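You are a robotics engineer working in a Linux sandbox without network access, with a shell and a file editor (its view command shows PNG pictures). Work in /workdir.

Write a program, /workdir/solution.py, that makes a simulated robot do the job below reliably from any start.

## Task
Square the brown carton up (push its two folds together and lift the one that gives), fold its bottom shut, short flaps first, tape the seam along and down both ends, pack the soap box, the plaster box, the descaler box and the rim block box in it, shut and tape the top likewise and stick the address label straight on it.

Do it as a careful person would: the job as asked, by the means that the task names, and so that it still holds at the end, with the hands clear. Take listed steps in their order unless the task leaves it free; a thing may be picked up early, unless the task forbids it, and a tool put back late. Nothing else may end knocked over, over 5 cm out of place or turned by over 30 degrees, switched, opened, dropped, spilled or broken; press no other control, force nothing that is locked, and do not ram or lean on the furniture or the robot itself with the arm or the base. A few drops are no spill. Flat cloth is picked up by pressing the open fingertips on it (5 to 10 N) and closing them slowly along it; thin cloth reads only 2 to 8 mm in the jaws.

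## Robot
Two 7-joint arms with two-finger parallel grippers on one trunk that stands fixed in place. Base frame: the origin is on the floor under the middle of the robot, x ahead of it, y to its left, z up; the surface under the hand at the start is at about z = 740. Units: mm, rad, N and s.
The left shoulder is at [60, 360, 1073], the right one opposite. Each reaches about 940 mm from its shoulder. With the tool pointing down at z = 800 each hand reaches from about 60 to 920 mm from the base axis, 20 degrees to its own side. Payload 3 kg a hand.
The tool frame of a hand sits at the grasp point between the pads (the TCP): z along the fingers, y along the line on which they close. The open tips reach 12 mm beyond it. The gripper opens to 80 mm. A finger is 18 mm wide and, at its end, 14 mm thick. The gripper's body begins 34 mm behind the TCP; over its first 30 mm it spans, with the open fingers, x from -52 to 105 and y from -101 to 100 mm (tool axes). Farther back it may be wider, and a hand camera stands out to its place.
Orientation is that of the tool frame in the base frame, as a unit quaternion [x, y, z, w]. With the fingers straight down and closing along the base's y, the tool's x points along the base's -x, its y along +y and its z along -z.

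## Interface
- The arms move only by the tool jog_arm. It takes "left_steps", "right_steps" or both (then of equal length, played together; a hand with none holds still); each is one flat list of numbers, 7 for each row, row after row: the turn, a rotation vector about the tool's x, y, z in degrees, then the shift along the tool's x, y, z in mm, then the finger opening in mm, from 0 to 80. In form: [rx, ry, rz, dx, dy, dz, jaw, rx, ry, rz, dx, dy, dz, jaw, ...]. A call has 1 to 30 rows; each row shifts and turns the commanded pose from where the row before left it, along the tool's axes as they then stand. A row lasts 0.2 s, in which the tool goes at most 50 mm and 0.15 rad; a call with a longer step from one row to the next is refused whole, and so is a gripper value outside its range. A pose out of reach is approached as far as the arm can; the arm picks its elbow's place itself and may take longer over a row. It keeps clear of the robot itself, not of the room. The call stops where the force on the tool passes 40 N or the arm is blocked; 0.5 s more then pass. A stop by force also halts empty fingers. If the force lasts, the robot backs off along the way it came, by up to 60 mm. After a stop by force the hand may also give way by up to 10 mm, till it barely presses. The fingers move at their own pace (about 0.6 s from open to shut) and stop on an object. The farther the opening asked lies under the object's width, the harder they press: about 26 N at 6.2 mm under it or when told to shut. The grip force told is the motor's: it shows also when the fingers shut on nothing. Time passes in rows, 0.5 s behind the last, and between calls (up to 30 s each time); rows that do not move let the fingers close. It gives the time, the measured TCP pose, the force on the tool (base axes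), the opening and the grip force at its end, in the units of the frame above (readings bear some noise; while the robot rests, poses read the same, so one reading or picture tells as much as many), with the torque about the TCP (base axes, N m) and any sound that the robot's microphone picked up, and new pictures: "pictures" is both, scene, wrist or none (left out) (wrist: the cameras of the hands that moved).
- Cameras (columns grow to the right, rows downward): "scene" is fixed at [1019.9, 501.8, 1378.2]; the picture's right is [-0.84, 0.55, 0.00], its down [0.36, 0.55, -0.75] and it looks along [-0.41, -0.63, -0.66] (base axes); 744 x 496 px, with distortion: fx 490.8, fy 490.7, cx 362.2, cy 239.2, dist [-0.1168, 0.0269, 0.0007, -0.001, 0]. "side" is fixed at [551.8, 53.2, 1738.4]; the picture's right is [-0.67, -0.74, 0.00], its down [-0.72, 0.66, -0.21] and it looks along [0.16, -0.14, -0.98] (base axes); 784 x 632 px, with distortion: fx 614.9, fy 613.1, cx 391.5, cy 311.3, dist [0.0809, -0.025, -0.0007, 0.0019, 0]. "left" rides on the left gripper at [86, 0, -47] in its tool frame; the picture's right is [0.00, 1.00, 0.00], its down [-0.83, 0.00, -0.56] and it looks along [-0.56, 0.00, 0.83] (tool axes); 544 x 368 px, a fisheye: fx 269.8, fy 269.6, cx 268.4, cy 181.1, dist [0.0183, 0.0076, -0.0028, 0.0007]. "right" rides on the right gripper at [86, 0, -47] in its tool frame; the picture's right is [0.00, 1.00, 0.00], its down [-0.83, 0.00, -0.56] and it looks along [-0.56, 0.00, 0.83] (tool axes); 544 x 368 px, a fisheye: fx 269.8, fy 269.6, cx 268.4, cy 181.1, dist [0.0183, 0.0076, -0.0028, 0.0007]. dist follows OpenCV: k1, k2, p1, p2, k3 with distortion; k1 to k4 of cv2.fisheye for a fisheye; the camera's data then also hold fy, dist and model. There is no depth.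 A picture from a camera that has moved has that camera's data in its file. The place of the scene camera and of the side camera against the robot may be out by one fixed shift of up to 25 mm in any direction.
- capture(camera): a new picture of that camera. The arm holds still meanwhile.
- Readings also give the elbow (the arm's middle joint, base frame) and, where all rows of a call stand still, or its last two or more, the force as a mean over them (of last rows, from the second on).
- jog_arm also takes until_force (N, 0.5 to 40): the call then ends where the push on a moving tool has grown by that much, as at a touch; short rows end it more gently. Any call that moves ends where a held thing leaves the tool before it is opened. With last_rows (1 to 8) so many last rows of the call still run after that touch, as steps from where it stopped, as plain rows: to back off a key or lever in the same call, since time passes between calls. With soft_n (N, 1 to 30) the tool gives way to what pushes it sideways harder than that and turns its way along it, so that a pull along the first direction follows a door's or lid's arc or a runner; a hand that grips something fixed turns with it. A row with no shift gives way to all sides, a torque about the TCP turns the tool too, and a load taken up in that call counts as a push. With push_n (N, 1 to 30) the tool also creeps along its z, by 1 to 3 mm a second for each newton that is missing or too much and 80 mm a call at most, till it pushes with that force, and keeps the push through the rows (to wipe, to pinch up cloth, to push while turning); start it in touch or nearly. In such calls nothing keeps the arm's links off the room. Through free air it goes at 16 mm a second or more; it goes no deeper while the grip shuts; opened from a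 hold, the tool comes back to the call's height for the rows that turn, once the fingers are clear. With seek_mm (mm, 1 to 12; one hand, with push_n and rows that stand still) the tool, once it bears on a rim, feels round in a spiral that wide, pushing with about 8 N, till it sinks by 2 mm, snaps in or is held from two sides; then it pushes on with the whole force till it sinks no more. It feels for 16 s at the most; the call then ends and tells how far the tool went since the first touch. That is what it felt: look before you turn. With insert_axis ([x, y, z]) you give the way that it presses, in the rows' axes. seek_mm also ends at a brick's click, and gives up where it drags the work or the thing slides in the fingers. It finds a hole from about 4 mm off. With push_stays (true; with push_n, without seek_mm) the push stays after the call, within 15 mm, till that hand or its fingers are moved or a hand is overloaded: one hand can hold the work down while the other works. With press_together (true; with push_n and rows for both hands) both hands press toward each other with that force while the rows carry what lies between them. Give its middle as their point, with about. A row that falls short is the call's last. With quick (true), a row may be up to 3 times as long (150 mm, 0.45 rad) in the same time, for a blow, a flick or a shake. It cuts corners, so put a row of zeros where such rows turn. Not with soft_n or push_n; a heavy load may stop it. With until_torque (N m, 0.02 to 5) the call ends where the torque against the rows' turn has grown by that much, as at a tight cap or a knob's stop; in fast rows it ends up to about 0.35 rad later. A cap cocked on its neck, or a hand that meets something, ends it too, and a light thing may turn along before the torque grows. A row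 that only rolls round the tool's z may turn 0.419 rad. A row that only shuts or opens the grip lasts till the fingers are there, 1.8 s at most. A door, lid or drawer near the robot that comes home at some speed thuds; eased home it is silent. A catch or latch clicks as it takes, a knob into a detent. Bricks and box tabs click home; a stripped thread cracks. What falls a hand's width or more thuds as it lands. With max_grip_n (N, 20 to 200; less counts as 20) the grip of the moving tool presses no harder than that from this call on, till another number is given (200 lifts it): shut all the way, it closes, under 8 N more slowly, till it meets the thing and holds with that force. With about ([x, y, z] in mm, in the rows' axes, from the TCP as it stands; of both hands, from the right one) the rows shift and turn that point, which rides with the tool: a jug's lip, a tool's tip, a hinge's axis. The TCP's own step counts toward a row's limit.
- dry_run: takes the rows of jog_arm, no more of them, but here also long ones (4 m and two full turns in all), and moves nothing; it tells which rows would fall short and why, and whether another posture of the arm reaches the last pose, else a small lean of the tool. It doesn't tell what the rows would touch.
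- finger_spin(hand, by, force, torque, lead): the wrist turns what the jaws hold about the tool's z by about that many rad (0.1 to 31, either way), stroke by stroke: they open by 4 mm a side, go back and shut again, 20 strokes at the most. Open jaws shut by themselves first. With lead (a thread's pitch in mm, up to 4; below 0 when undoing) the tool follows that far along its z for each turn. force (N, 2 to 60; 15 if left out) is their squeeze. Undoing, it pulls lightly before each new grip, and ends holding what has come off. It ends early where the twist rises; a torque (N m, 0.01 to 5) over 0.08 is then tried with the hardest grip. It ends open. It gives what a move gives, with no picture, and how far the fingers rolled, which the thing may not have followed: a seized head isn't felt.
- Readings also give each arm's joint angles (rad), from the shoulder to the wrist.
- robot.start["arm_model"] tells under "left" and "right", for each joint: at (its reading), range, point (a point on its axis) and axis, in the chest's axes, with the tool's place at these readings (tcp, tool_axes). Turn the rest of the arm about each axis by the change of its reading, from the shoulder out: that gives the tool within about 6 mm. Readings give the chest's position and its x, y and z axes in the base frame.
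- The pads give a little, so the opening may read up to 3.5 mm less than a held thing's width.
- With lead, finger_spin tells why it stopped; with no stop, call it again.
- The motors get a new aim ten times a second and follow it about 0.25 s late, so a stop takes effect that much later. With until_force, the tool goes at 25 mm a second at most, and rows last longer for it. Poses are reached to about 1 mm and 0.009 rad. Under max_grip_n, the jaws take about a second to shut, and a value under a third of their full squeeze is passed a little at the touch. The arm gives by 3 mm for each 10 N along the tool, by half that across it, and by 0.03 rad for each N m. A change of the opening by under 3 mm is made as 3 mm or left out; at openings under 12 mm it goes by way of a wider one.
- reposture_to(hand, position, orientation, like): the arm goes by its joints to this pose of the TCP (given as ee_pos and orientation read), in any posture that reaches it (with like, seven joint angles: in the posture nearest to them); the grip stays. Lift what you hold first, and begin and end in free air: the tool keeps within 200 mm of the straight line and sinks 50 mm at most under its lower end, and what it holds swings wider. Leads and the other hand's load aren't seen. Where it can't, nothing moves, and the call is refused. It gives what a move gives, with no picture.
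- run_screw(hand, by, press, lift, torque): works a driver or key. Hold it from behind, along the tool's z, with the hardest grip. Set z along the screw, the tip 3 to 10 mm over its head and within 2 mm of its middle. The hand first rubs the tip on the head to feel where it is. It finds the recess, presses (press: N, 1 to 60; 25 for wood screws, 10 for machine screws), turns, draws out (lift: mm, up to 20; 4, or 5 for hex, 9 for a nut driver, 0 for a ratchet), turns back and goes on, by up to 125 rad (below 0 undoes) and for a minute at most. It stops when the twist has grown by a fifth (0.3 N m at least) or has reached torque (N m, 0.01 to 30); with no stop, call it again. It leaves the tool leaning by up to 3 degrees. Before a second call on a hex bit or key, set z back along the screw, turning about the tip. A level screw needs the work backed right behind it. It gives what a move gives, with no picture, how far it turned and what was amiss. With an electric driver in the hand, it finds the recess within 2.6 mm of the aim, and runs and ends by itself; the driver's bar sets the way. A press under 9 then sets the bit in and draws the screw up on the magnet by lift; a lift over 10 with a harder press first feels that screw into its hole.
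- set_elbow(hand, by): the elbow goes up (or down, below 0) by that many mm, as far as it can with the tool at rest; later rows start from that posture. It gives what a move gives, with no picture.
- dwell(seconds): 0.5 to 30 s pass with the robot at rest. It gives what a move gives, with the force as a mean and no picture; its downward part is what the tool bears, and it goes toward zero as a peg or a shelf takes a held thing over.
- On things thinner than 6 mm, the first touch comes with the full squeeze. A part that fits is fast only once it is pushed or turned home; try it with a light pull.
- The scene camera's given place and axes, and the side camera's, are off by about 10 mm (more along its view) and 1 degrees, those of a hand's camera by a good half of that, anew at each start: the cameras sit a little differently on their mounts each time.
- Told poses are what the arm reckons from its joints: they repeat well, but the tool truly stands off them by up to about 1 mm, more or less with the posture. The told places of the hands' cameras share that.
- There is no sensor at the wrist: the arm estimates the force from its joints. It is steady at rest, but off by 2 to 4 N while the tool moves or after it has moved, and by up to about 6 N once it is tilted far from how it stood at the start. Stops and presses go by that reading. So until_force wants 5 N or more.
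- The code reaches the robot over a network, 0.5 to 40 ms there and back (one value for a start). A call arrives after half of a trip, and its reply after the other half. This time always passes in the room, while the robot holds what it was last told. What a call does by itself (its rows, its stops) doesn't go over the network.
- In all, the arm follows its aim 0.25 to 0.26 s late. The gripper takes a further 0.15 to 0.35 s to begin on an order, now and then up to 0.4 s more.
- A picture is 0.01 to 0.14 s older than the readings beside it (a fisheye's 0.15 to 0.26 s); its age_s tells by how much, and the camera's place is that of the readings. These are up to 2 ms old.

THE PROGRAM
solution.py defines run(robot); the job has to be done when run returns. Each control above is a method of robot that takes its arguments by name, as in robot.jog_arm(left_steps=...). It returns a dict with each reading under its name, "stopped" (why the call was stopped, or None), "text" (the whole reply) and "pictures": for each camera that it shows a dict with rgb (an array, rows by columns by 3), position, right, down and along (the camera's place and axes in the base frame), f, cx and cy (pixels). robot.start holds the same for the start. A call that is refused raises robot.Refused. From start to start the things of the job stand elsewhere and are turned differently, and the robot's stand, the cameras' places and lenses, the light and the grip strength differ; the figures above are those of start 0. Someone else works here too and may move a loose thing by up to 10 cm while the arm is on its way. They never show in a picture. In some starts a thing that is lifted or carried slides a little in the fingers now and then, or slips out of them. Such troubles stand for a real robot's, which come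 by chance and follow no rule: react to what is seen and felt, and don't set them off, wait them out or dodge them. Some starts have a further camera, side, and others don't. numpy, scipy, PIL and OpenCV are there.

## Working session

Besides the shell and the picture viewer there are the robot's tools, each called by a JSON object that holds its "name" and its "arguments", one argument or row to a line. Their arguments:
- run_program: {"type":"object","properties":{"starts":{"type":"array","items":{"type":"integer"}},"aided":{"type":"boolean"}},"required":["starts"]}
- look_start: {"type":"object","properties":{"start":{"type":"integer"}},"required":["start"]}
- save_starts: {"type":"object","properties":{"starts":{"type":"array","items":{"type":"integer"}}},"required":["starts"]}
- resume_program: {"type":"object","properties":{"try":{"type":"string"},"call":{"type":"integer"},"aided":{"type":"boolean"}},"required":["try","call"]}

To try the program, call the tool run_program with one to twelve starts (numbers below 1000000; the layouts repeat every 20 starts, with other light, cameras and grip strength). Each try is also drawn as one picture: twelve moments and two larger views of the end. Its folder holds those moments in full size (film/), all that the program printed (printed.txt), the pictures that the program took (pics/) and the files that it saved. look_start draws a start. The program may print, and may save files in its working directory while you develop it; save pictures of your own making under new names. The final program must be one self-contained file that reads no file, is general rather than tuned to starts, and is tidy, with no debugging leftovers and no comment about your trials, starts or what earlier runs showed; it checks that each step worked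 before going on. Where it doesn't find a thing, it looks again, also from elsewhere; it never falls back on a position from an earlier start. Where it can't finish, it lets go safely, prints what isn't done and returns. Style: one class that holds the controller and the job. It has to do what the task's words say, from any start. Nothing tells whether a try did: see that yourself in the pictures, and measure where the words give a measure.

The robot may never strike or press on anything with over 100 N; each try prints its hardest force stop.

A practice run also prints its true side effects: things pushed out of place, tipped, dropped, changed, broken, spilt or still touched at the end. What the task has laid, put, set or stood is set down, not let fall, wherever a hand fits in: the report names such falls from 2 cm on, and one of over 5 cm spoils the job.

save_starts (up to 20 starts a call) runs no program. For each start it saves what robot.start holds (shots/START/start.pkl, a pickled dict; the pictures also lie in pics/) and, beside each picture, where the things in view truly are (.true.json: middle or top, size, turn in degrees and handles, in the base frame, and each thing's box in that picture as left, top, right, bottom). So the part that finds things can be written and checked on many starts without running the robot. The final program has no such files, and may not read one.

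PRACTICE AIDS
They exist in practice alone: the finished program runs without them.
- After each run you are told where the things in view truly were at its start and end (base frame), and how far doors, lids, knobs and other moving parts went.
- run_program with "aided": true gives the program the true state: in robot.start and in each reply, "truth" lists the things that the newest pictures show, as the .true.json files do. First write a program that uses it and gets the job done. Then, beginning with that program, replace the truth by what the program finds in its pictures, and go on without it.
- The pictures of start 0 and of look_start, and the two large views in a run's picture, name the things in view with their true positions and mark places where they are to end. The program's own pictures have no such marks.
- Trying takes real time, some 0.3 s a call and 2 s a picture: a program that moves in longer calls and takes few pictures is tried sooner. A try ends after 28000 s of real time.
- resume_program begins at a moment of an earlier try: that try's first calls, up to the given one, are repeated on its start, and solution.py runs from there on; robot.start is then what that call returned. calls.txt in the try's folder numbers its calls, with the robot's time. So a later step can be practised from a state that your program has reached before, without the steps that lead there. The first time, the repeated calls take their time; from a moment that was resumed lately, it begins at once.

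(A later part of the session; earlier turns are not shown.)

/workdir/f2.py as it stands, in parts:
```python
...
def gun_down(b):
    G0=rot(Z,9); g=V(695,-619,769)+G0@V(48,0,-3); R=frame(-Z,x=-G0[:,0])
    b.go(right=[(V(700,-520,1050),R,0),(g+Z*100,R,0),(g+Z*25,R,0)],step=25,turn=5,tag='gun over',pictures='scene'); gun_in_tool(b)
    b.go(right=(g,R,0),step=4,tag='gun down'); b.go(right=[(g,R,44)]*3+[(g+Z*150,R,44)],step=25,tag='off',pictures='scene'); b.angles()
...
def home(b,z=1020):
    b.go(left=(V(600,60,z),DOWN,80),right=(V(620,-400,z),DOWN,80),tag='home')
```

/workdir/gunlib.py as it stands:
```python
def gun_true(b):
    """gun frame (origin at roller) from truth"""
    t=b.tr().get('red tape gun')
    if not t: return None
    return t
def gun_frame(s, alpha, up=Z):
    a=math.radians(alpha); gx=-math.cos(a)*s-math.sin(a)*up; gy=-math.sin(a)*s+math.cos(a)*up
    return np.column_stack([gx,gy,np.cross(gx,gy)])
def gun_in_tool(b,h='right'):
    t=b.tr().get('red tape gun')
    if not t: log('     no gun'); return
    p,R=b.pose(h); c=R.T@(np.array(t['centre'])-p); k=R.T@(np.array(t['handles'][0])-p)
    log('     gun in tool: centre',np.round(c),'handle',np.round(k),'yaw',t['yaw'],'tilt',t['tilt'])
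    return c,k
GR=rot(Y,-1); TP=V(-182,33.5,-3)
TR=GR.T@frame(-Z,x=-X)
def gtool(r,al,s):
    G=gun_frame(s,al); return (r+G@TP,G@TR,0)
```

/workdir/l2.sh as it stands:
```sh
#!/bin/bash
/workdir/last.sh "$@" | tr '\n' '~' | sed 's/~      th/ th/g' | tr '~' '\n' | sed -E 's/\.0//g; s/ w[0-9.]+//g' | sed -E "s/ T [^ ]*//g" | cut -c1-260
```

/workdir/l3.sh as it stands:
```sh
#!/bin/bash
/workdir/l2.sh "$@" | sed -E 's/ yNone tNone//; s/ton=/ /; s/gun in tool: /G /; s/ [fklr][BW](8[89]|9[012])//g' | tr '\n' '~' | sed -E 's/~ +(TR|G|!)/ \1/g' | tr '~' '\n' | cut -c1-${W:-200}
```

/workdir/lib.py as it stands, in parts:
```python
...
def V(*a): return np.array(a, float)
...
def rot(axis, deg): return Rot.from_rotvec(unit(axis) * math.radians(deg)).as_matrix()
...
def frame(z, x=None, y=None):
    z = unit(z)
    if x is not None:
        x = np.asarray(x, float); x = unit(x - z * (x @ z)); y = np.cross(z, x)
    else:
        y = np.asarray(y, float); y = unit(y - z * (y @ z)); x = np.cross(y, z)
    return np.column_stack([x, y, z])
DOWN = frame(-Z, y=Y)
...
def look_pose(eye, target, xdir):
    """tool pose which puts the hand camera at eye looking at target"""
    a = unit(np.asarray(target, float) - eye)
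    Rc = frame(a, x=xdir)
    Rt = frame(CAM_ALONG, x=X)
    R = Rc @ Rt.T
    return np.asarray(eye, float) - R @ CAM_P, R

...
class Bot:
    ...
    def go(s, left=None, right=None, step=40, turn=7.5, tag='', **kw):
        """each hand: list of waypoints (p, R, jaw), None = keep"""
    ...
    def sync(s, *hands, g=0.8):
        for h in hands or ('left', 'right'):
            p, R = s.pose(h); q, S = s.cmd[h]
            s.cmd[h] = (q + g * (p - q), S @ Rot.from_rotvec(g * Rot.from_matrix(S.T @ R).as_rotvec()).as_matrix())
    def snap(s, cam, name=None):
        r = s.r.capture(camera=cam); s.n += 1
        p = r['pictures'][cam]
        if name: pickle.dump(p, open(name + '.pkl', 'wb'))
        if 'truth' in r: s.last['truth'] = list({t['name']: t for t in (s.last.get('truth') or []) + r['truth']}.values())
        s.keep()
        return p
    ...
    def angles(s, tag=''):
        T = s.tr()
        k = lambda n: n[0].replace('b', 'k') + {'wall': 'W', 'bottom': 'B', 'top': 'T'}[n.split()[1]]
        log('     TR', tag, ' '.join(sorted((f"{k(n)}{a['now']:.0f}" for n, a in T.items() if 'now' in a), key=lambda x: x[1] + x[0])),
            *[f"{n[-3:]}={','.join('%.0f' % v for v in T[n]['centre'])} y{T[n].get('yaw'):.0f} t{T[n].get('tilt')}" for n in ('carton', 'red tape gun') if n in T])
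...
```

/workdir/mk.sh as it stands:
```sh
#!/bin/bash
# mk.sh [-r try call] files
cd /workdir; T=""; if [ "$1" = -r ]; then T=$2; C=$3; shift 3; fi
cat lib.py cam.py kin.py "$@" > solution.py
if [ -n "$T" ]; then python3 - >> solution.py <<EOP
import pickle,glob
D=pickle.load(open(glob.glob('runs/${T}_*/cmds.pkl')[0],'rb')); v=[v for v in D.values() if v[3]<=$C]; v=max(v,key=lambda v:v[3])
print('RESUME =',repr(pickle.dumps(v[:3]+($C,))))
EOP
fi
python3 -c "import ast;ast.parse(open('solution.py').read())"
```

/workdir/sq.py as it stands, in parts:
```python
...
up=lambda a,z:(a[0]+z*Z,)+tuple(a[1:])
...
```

```bash
cd /workdir && cat > e17.py <<'E'
def ends(b,c,a,rim):
    n=np.cross(Z,a); home(b)
    p,R=look_pose(c-a*260+Z*(rim+40),c-a*120+Z*(rim-50),-a); b.go(left=(p,R,80),pictures='wrist')
    b.go(left=(V(560,100,1000),DOWN,80))
    p,R=look_pose(c+a*220-n*40+Z*(rim+70),c+a*120+Z*(rim-50),a)
    b.go(right=[(V(750,-350,900+rim),frame(-Z,x=-Y),80),(p+Z*40,R,80),(p,R,80)],pictures='wrist')
def main(robot):
    b = Bot(robot); rim=102; c=b.mem['c']; a=b.mem['a']; n=np.cross(Z,a)
    b.snap('scene'); b.snap('side'); b.angles(); gun_in_tool(b)
    T=lambda x,z,al,y=0: gtool(c+a*x+n*y+Z*(rim+3.5+z),al,-a)
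    def st(tag,*W,step=4,pic=None,**k):
        b.go(right=[T(*w) for w in W],step=step,turn=3 if step<10 else 5,tag=tag,**k)
        if pic: b.snap(pic); gun_in_tool(b)
    st('near',(142,-45,100),step=8)
    st('touch',(120,-45,100),step=3)
    for z in (-37,-29,-21,-13,-5): st(f'up{z}',(120,z,100))
    st('corner',(121,2,100));st('corner',(126,8,97),(126,16,93));st('corner',(120,19,90),(110,18,86)); b.angles()
    st('press',(108,9,82),step=2); b.angles()
    for x in (90,70,50,30,10,-5): st(f'top{x}',(x,7,80),step=6)
    RL=rot(a,-45)@frame(-Z,x=n); L=lambda z,x=10,y=48:(c+a*x+n*y+Z*(rim+3.5+z)-RL@V(9,0,12),RL,80)
    p,R,j=*b.cmd['left'],b.jaw['left']
    b.go(left=[(p+Z*25,R,j)],step=5,tag='left up'); b.angles()
    b.go(left=[(p+Z*60-a*40+n*30,R,j),(c-a*110+n*170+Z*(rim+90),rot(a,-30)@frame(-Z,x=n-a),80),L(50,10,80),L(12)],tag='hop'); b.sync('left')
    b.go(left=L(-6),step=3,tag='hold2'); b.angles()
    for x in (-30,-50,-70,-90,-105,-116): st(f'top{x}',(x,6,np.interp(x,(-116,-5),(44,80))),step=6)
    st('out',(-130,12,40),(-150,12,32),(-152,-6,25),step=6)
    st('touch',(-124,-6,25),step=3)
    for z in (-14,-22,-30,-38,-45): st(f'z{z}',(-124,z,25))
    for al in (35,45,55,65): st(f'al{al}',(-124-max(0,al-42)*.3,-45,al))
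    for x in (-140,-160,-200,-240): st('off',(x,-45,60),step=8)
    st('off',(-200,100,80,-200),step=30)
    b.go(left=up(b.cmd['left'],80)); b.angles()
    gun_down(b); ends(b,c,a,rim)
E
./mk.sh -r 054 235 sq.py fl.py gunlib.py f2.py e17.py
```

```text
(no output)
```

{"name": "resume_program", "arguments": {
  "try": "054_start8",
  "call": 235,
  "aided": true
}}

```text
start 8: the program ran to its end; ended at 597 s after 53 calls; force stops 0; side effects: plaster box was let fall 2 cm into its place; picture: runs/057_start8/film.png
truly, at the start (base frame, mm): brown carton middle [760.0, -165.0, 742.0], turned -90.0 degrees; soap box middle [770.0, 40.0, 755.0], turned -87.0 degrees; brown carton inside top [715.0, -165.0, 828.0], turned -90.0 degrees; plaster box middle [770.0, 165.0, 753.0], turned -94.0 degrees; descaler box middle [675.0, 40.0, 757.0], turned -92.0 degrees; rim block box middle [675.0, 165.0, 756.0], turned -85.0 degrees; address label middle [895.0, 70.0, 815.0], turned -90.0 degrees; brown carton back bottom flap middle [666.0, -335.0, 752.0], turned to 0.0 degrees (shut 90.0, open 0.0); brown carton right bottom flap middle [670.0, -370.0, 745.0], turned to -0.0 degrees (shut 90.0, open 0.0); brown carton back wall middle [760.0, -335.0, 752.0], turned to 178.0 degrees (shut 90.0, open 0.0); brown carton front bottom flap middle [666.0, -165.0, 742.0], turned to 0.0 degrees (shut 90.0, open 0.0); brown carton right wall middle [760.0, -370.0, 745.0], turned to 2.0 degrees (shut 90.0, open 0.0); brown carton left bottom flap middle [670.0, -130.0, 749.0], turned to 0.0 degrees (shut 90.0, open 0.0); brown carton left wall middle [760.0, -130.0, 749.0], turned to 2.0 degrees (shut 90.0, open 0.0); label feeder middle [921.0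, 70.0, 777.0], turned -90.0 degrees; brown carton back top flap middle [854.0, -335.0, 752.0], turned to 0.0 degrees (shut 90.0, open 0.0)
truly, at the end (base frame, mm): brown carton middle [716.0, -79.0, 792.0], turned -24.0 degrees; soap box middle [667.0, -183.0, 791.0], turned -115.0 degrees; address label middle [895.0, 70.0, 815.0], turned -90.0 degrees; brown carton right top flap middle [752.0, -191.0, 839.0], turned to 90.0 degrees (shut 90.0, open 0.0); brown carton right wall middle [792.0, -208.0, 792.0], turned to 89.8 degrees (shut 90.0, open 0.0); brown carton back top flap middle [663.0, -199.0, 843.0], turned to 90.2 degrees (shut 90.0, open 0.0); brown carton front top flap middle [698.0, -119.0, 843.0], turned to 90.3 degrees (shut 90.0, open 0.0); brown carton back wall middle [645.0, -238.0, 792.0], turned to 90.2 degrees (shut 90.0, open 0.0); brown carton left top flap middle [609.0, -127.0, 839.0], turned to 90.0 degrees (shut 90.0, open 0.0); brown carton left wall middle [569.0, -109.0, 792.0], turned to 89.8 degrees (shut 90.0, open 0.0); carton leaflet middle [1129.0, -250.0, 873.0], turned -90.0 degrees; label feeder middle [921.0, 70.0, 777.0], turned -90.0 degrees; red tape gun middle [788.0, -587.0, 769.0], turned 9.0 degrees
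truly, parts that move: brown carton back bottom flap turns from 90 (shut) to 0 (open) degrees: 0 at the start, 0 to 0 on the way, 0 at the end; brown carton right bottom flap turns from 90 (shut) to 0 (open) degrees: -0 at the start, -0 to 89.7 on the way, 89.7 at the end; brown carton back wall turns from 90 (shut) to 0 (open) degrees: 178 at the start, 90.2 to 178 on the way, 90.2 at the end; brown carton front bottom flap turns from 90 (shut) to 0 (open) degrees: 0 at the start, 0 to 90 on the way, 90 at the end; brown carton right wall turns from 90 (shut) to 0 (open) degrees: 2 at the start, 2 to 89.8 on the way, 89.8 at the end; brown carton left bottom flap turns from 90 (shut) to 0 (open) degrees: 0 at the start, 0 to 89.7 on the way, 89.7 at the end; brown carton left wall turns from 90 (shut) to 0 (open) degrees: 2 at the start, 2 to 89.8 on the way, 89.8 at the end; brown carton back top flap turns from 90 (shut) to 0 (open) degrees: 0 at the start, 0 to 90.3 on the way, 90.2 at the end
```

```bash
cd /workdir && ./l3.sh 'left|right' 2 700 | sed -E 's/ \| [lr] [-0-9,]+//; s/TR.*//' | head -42
```

```text
runs/057_start8 01:12:24 
[238] 499s near F -0.5,-0.3,-4.3
[239] 501s touch F 3.6,-0.3,-5.3 ! heard: rip, snap, rip
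[240] 502s up-37 F 2.4,0.1,-4.7 ! heard: snap, rip
[241] 503s up-29 F 2.6,-1.9,-4.8
[242] 504s up-21 F 2.8,-1.7,-5.9 ! heard: rip
[243] 505s up-13 F 4.3,-0.8,-6.2
[244] 506s up-5 F 3.3,-1.2,-5.6 ! heard: rip
[245] 507s corner F 1.5,-0.9,-4.1
[246] 509s corner F 0.7,-0.3,-3.8 ! heard: rip
[247] 512s corner F 0.6,0.6,-2 
[248] 514s press err 1,2,9/1 F 1.4,1.5,18.5 
[249] 516s top90 err 1,1,10/1 F 2.3,0.6,19.6
[250] 517s top70 err 2,0,7/2 F 2.4,0.6,15.7
[251] 518s top50 err 2,-0,7/2 F 1.7,-0.4,10.8 ! heard: rip
[252] 520s top30 err 2,-0,6/2 F 1.9,-0.4,12.5 ! heard: rip
[253] 521s top10 err 2,-1,6/2 F 2,0.5,11.7 ! heard: rip
[254] 522s top-5 err 1,-1,6/2 F 2.3,1,12.3 ! heard: rip
[255] 524s left up F -3.4,3.2,-3.1 
[256] 528s hop F -0.8,2.6,-0.6
[257] 530s hold2 err -1,-0,6/0 F -5.2,4.8,7.2 
[258] 532s top-30 err 1,-1,3/1 F 1,-1.2,3.6 ! heard: rip
[259] 534s top-50 err 0,-1,2/0 F 1.1,1.7,2.4 ! heard: rip
[260] 536s top-70 err 0,-2,3/1 F 0.3,0,0.9 ! heard: rip
[261] 538s top-90 err -0,-1,2/1 F 0.1,0.4,0.6 ! heard: rip
[262] 540s top-105 err -1,-2,2/1 F 0.6,-0.4,1.6 ! heard: rip
[263] 541s top-116 err -1,-2,2/0 F 0.3,0,-0.5 ! heard: rip
[264] 546s out err -1,-3,2/0 F 0.1,0.8,-3.8
[265] 548s touch err -3,-1,2/2 F -5.8,3,-3.1 ! heard: rip
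[266] 549s z-14 err -3,-1,2/1 F -3.9,2.3,-2.8
[267] 550s z-22 err -2,-2,2/1 F -3.1,2.4,-3.6
[268] 551s z-30 err -2,-1,2/1 F -4.4,2.4,-3.4 ! heard: rip
[269] 552s z-38 err -2,-1,2/2 F -4.6,3,-3.2 ! heard: snap, rip
[270] 553s z-45 err -2,-1,3/1 F -3.4,1.6,-3.6
[271] 555s al35 err -1,-2,2/1 F -2,1.7,-4.9
[272] 558s al45 err -0,-1,2/0 F -2,1.2,-5.1 ! heard: snap
[273] 560s al55 err -0,-1,2/0 F -1.8,1.6,-4.8
[274] 562s al65 err -2,0,4/1 F -6.5,3.6,-0.2
[275] 563s off err 0,-1,2/0 F 1.3,0.8,-4
[276] 564s off err -0,-1,2/1 F 0.7,0.4,-4.5
[277] 566s off err -0,-2,2/0 F 0.7,1.2,-3.3
[278] 567s off err -0,-2,2/0 F 1.1,0.4,-4.7
```

View /workdir/runs/057_start8/film.png

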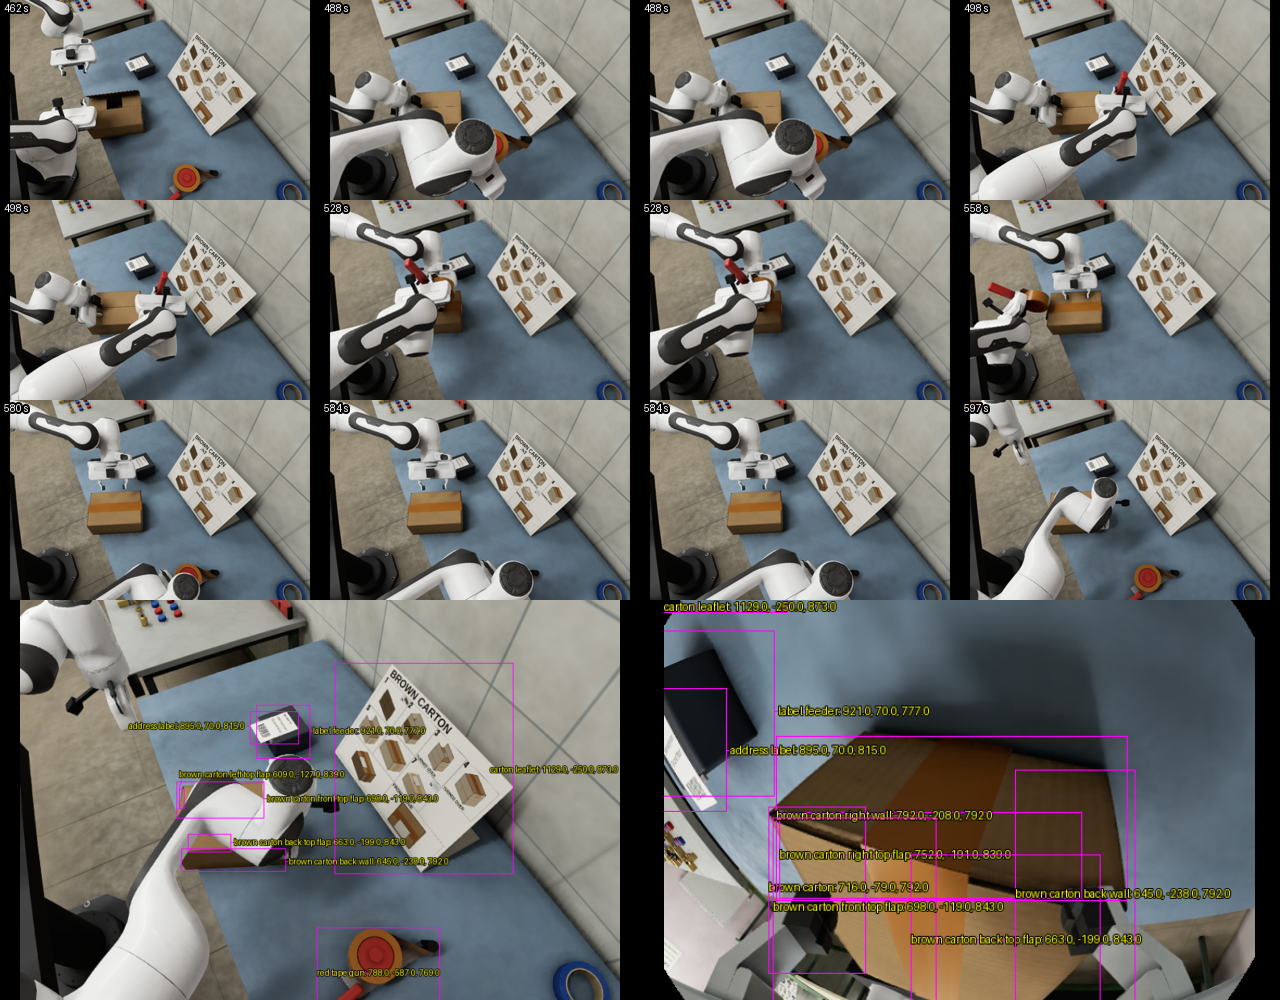

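View /workdir/v/a.png

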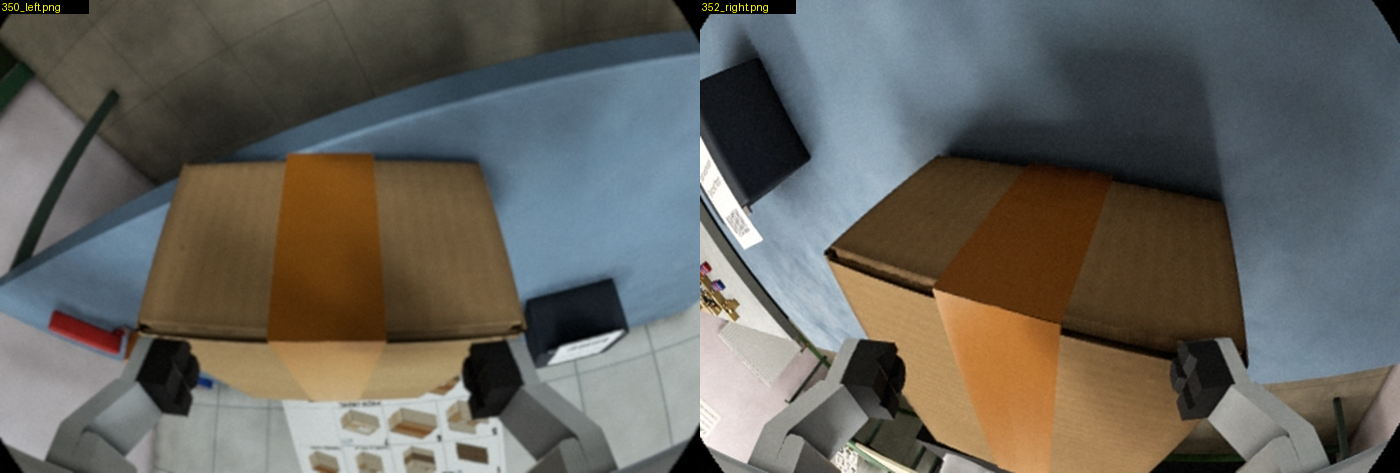

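```bash
cd /workdir; ls; wc -l *.py
```

```text
cam.py
crop.py
e1.py
e10.py
e11.py
e12.py
e13.py
e14.py
e15.py
e16.py
e17.py
e2.py
e3.py
e4.py
e5.py
e6.py
e7.py
e8.py
e9.py
f2.py
fl.py
gunlib.py
kin.py
l2.sh
l3.sh
last.sh
lib.py
mk.sh
mont.py
off.py
p1.py
p2.py
p3.py
pics
pk.py
plan.py
runs
shots
solution.py
sq.py
start0
t.py
tp.py
v
   29 cam.py
    9 crop.py
   17 e1.py
    9 e10.py
   27 e11.py
   24 e12.py
   20 e13.py
   17 e14.py
   15 e15.py
    6 e16.py
   33 e17.py
   22 e2.py
   17 e3.py
   17 e4.py
   19 e5.py
   36 e6.py
   32 e7.py
   33 e8.py
    4 e9.py
   38 f2.py
   49 fl.py
   18 gunlib.py
   33 kin.py
  135 lib.py
   17 mont.py
   17 off.py
    4 p1.py
   27 p2.py
   24 p3.py
   21 pk.py
   45 plan.py
  394 solution.py
   58 sq.py
   11 t.py
   31 tp.py
 1308 total
```

```bash
cd /workdir; cat lib.py cam.py kin.py mk.sh l3.sh
```

```text
import math, pickle, os, time
import numpy as np
import cv2
from scipy.spatial.transform import Rotation as Rot, Slerp

def V(*a): return np.array(a, float)
def unit(v):
    v = np.asarray(v, float); return v / np.linalg.norm(v)
def rot(axis, deg): return Rot.from_rotvec(unit(axis) * math.radians(deg)).as_matrix()
X, Y, Z = np.eye(3)
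def frame(z, x=None, y=None):
    z = unit(z)
    if x is not None:
        x = np.asarray(x, float); x = unit(x - z * (x @ z)); y = np.cross(z, x)
    else:
        y = np.asarray(y, float); y = unit(y - z * (y @ z)); x = np.cross(y, z)
    return np.column_stack([x, y, z])
DOWN = frame(-Z, y=Y)
CAM_P = V(86, 0, -47); CAM_ALONG = unit([-0.563, 0, 0.826])
def look_pose(eye, target, xdir):
    """tool pose which puts the hand camera at eye looking at target"""
    a = unit(np.asarray(target, float) - eye)
    Rc = frame(a, x=xdir)
    Rt = frame(CAM_ALONG, x=X)
    R = Rc @ Rt.T
    return np.asarray(eye, float) - R @ CAM_P, R

_log = None; RESUME = None
def log(*a):
    global _log
    if _log is None: _log = open('log.txt', 'w')
    print(*a, file=_log, flush=True)
class Abort(Exception): pass
def run(robot):
    try: main(robot)
    except Abort: log('ABORT')
class Bot:
    def __init__(s, robot):
        s.r = robot; s.last = robot.start; s.jaw = {}; s.cmd = {}; s.n = 0
        for h in ('left', 'right'):
            s.cmd[h] = s.pose(h); s.jaw[h] = 0 if s.last[h + '_finger_force'] > 10 else min(80, max(0, s.last[h + '_gripper_width']))
        s.mem = {}; s.base = 0
        if RESUME: s.cmd, s.jaw, s.mem, s.base = pickle.loads(RESUME)
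        s.hist = {}; s.n = s.base
    def key(s): return (round(s.last['clock'], 1),) + tuple(np.round(np.r_[s.last['left_ee_pos'], s.last['right_ee_pos']]))
    def keep(s):
        s.hist[s.n] = (dict(s.cmd), dict(s.jaw), dict(s.mem), s.n); pickle.dump(s.hist, open('cmds.pkl', 'wb'))
    def pose(s, h):
        return np.array(s.last[h + '_ee_pos'], float), Rot.from_quat(s.last[h + '_orientation']).as_matrix()
    def force(s, h): return np.array(s.last[h + '_ft_force'], float)
    def rows(s, h, path):
        p, R = s.cmd[h]; out = []
        for q, S, j in path:
            out += list(np.degrees(Rot.from_matrix(R.T @ S).as_rotvec())) + list(R.T @ (q - p)) + [j]
            p, R = q, S
        return [float(v) for v in out]
    def show(s, tag='', hands=('left', 'right')):
        L = s.last; f = lambda v, n=0: ','.join(f'{x:.{n}f}' for x in v)
        t = f"[{s.n}] {L['clock']:.0f}s {tag}" + (' STOP:' + L['stopped'][:60] if L['stopped'] else '')
        for h in hands:
            p, R = s.pose(h); q, S = s.cmd[h]; e = np.linalg.norm(p - q); a = math.degrees(Rot.from_matrix(R.T @ S).magnitude())
            t += f" | {h[0]} {f(p)}" + (f" err {f(p - q)}/{a:.0f}" if e > 2 or a > 1.5 else '') + f" F {f(L[h + '_ft_force'], 1)} w{L[h + '_gripper_width']:.1f}"
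            if s.verbose: t += f" T {f(L[h + '_torque'], 2)} q {f(L[h + '_joint angles'], 1)}"
        log(t)
    verbose = False; strict = True
    def play(s, paths, tag='', **kw):
        n = len(next(iter(paths.values())))
        pics = kw.pop('pictures', None)
        for a in range(0, n, 30):
            k = dict(kw)
            if pics and a + 30 >= n: k['pictures'] = pics
            for h in paths: k[h + '_steps'] = s.rows(h, paths[h][a:a + 30])
            s.last = s.r.jog_arm(**k); s.n += 1
            for h in paths:
                q, S, j = paths[h][a:a + 30][-1]; s.cmd[h] = (q, S); s.jaw[h] = j
            if s.last['stopped']:
                s.show(tag, paths)
                for h in paths: s.cmd[h] = s.pose(h)
                s.keep()
                if s.strict and 'until_force' not in kw: s.snap('scene'); raise Abort()
                return s.last
        s.show(tag, paths)
        bad = False
        extra = [l for l in s.last['text'].split('\n') if not l.startswith(('clock', 'left_', 'right_', 'left joints', 'right joints', 'chest', 'truth', 'stops so far'))]
        if extra: log('     !', ' | '.join(extra)[:500])
        for h in paths:
            if h + ' hand out of reach' in s.last['text'] or np.linalg.norm(s.pose(h)[0] - s.cmd[h][0]) > 8 + np.linalg.norm(s.force(h)) * 0.6: s.cmd[h] = s.pose(h); log('     resync', h); bad = True
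        s.keep()
        if bad and s.strict: s.snap('scene'); raise Abort()
        return s.last
    def go(s, left=None, right=None, step=40, turn=7.5, tag='', **kw):
        """each hand: list of waypoints (p, R, jaw), None = keep"""
        W = {h: (w if isinstance(w, list) else [w]) for h, w in (('left', left), ('right', right)) if w is not None}
        m = max(len(w) for w in W.values())
        cur = {h: (*s.cmd[h], s.jaw[h]) for h in W}; paths = {h: [] for h in W}
        for i in range(m):
            nxt = {}; n = 1
            for h in W:
                w = tuple(W[h][i]) if i < len(W[h]) else ()
                w = w + (None,) * (3 - len(w))
                nxt[h] = tuple(c if v is None else (np.asarray(v, float) if k < 2 else v) for k, (v, c) in enumerate(zip(w, cur[h])))
                n = max(n, math.ceil(np.linalg.norm(nxt[h][0] - cur[h][0]) / step - 1e-6),
                        math.ceil(math.degrees(Rot.from_matrix(cur[h][1].T @ nxt[h][1]).magnitude()) / turn - 1e-6))
            for h in W:
                rv = Rot.from_matrix(cur[h][1].T @ nxt[h][1]).as_rotvec()
                for k in range(1, n + 1):
                    t = k / n
                    paths[h].append((cur[h][0] + t * (nxt[h][0] - cur[h][0]), cur[h][1] @ Rot.from_rotvec(rv * t).as_matrix(), nxt[h][2]))
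                cur[h] = nxt[h]
        return s.play(paths, tag, **kw)
    def sync(s, *hands, g=0.8):
        for h in hands or ('left', 'right'):
            p, R = s.pose(h); q, S = s.cmd[h]
            s.cmd[h] = (q + g * (p - q), S @ Rot.from_rotvec(g * Rot.from_matrix(S.T @ R).as_rotvec()).as_matrix())
    def snap(s, cam, name=None):
        r = s.r.capture(camera=cam); s.n += 1
        p = r['pictures'][cam]
        if name: pickle.dump(p, open(name + '.pkl', 'wb'))
        if 'truth' in r: s.last['truth'] = list({t['name']: t for t in (s.last.get('truth') or []) + r['truth']}.values())
        s.keep()
        return p
    def tr(s):
        t = s.last.get('truth') or []
        return {a['name'].replace('brown carton ', '').replace('brown ', ''): a for a in t}
    def angles(s, tag=''):
        T = s.tr()
        k = lambda n: n[0].replace('b', 'k') + {'wall': 'W', 'bottom': 'B', 'top': 'T'}[n.split()[1]]
        log('     TR', tag, ' '.join(sorted((f"{k(n)}{a['now']:.0f}" for n, a in T.items() if 'now' in a), key=lambda x: x[1] + x[0])),
            *[f"{n[-3:]}={','.join('%.0f' % v for v in T[n]['centre'])} y{T[n].get('yaw'):.0f} t{T[n].get('tilt')}" for n in ('carton', 'red tape gun') if n in T])
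    def repost(s, h, p, R, like=None, tag=''):
        k = {} if like is None else {'like': [float(v) for v in like]}
        s.last = s.r.reposture_to(hand=h, position=[float(v) for v in p], orientation=[float(v) for v in Rot.from_matrix(R).as_quat()], **k); s.n += 1
        s.cmd[h] = (np.array(p, float), R); s.show('repost ' + tag, (h,))
        if np.linalg.norm(s.pose(h)[0] - p) > 6: s.cmd[h] = s.pose(h)
        s.keep()
class Cam:
    def __init__(s, p):
        s.p = p; s.o = np.array(p['position'], float)
        M = np.column_stack([p['right'], p['down'], p['along']]); u, _, vt = np.linalg.svd(M); s.R = u @ vt
        s.K = np.array([[p['f'], 0, p['cx']], [0, p.get('fy', p['f']), p['cy']], [0, 0, 1.]])
        s.d = np.array(p.get('dist', [0] * 5), float); s.fish = p.get('model') == 'fisheye'; s.rgb = p.get('rgb')
    def project(s, P):
        P = np.asarray(P, float); c = (P.reshape(-1, 3) - s.o) @ s.R
        if s.fish:
            r = np.hypot(c[:, 0], c[:, 1]) + 1e-9; t = np.arctan2(r, c[:, 2]); k = s.d
            xy = c[:, :2] * (t * (1 + k[0] * t**2 + k[1] * t**4 + k[2] * t**6 + k[3] * t**8) / r)[:, None]
            xy[t > 1.5] = 99
        else:
            x, y = (c[:, :2] / np.maximum(c[:, 2:], 1e-6)).T; r2 = x * x + y * y; k = s.d
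            g = 1 + k[0] * r2 + k[1] * r2**2 + k[4] * r2**3
            xy = np.column_stack([x * g + 2 * k[2] * x * y + k[3] * (r2 + 2 * x * x), y * g + k[2] * (r2 + 2 * y * y) + 2 * k[3] * x * y])
            xy[r2 > 2.0] = 99
        return (xy * [s.K[0, 0], s.K[1, 1]] + s.K[:2, 2]).reshape(P.shape[:-1] + (2,))
    def ray(s, uv):
        uv = np.asarray(uv, float); a = uv.reshape(-1, 1, 2)
        n = (cv2.fisheye.undistortPoints(a, s.K, s.d[:4]) if s.fish else cv2.undistortPoints(a, s.K, s.d)).reshape(-1, 2)
        d = np.column_stack([n, np.ones(len(n))]) @ s.R.T
        return (d / np.linalg.norm(d, axis=1, keepdims=True)).reshape(uv.shape[:-1] + (3,))
    def at_z(s, uv, z):
        d = s.ray(uv); return s.o + d * ((z - s.o[2]) / d[..., 2:])
    def ortho(s, o, u, v, nu, nv, res):
        g = np.asarray(o, float) + (np.arange(nu)[None, :, None] * res) * u + (np.arange(nv)[:, None, None] * res) * v
        m = s.project(g).astype(np.float32)
        return cv2.remap(s.rgb, m[..., 0], m[..., 1], cv2.INTER_LINEAR)
SHOULDER = {'left': V(60, 360, 1073), 'right': V(60, -360, 1073)}
class Arm:
    def __init__(s, m, chest=V(0, 0, 1073)):
        s.at = np.array(m['at']); s.lo, s.hi = np.array(m['range']).T
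        s.pt = np.array(m['point']) + chest; s.ax = np.array([unit(a) for a in m['axis']])
        s.tcp = np.array(m['tcp']) + chest
        u, _, vt = np.linalg.svd(np.array(m['tool_axes']).T); s.R0 = u @ vt
        s.K = np.array([np.cross(np.eye(3), a) for a in s.ax]); s.K2 = s.K @ s.K
    def fk(s, q):
        d = np.asarray(q) - s.at
        Rs = np.eye(3) + np.sin(d)[:, None, None] * s.K + (1 - np.cos(d))[:, None, None] * s.K2
        R = np.eye(3); t = np.zeros(3); P = np.empty((7, 3)); A = np.empty((7, 3))
        for i in range(7):
            P[i] = R @ s.pt[i] + t; A[i] = R @ s.ax[i]
            R = R @ Rs[i]; t = P[i] - R @ s.pt[i]
        return R @ s.tcp + t, R @ s.R0, P, A
    def ik(s, p, R, q, it=60, rest=None, gain=0.1, margin=0.03):
        q = np.array(q, float)
        for k in range(it):
            c, S, P, A = s.fk(q)
            e = np.r_[(p - c) / 300, cv2.Rodrigues(R @ S.T)[0].ravel()]
            J = np.vstack([np.cross(A, c - P).T / 300, A.T])
            n = np.linalg.norm(e)
            if n < 1e-4 and (rest is None or k > 25): break
            if n > 0.3: e *= 0.3 / n
            Ji = J.T @ np.linalg.inv(J @ J.T + 1e-3 * np.eye(6))
            dq = Ji @ e
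            if rest is not None and k <= 20:
                nv = np.linalg.svd(J)[2][-1]; dq += nv * (nv @ (gain * rest(q)))
            q = np.clip(q + dq, s.lo + margin, s.hi - margin)
        c, S, P, A = s.fk(q)
        return q, np.linalg.norm(p - c) + 300 * np.linalg.norm(cv2.Rodrigues(R @ S.T)[0])
    def margin(s, q): return float(np.min(np.minimum(q - s.lo, s.hi - q)))
#!/bin/bash
# mk.sh [-r try call] files
cd /workdir; T=""; if [ "$1" = -r ]; then T=$2; C=$3; shift 3; fi
cat lib.py cam.py kin.py "$@" > solution.py
if [ -n "$T" ]; then python3 - >> solution.py <<EOP
import pickle,glob
D=pickle.load(open(glob.glob('runs/${T}_*/cmds.pkl')[0],'rb')); v=[v for v in D.values() if v[3]<=$C]; v=max(v,key=lambda v:v[3])
print('RESUME =',repr(pickle.dumps(v[:3]+($C,))))
EOP
fi
python3 -c "import ast;ast.parse(open('solution.py').read())"
#!/bin/bash
/workdir/l2.sh "$@" | sed -E 's/ yNone tNone//; s/ton=/ /; s/gun in tool: /G /; s/ [fklr][BW](8[89]|9[012])//g' | tr '\n' '~' | sed -E 's/~ +(TR|G|!)/ \1/g' | tr '~' '\n' | cut -c1-${W:-200}
```

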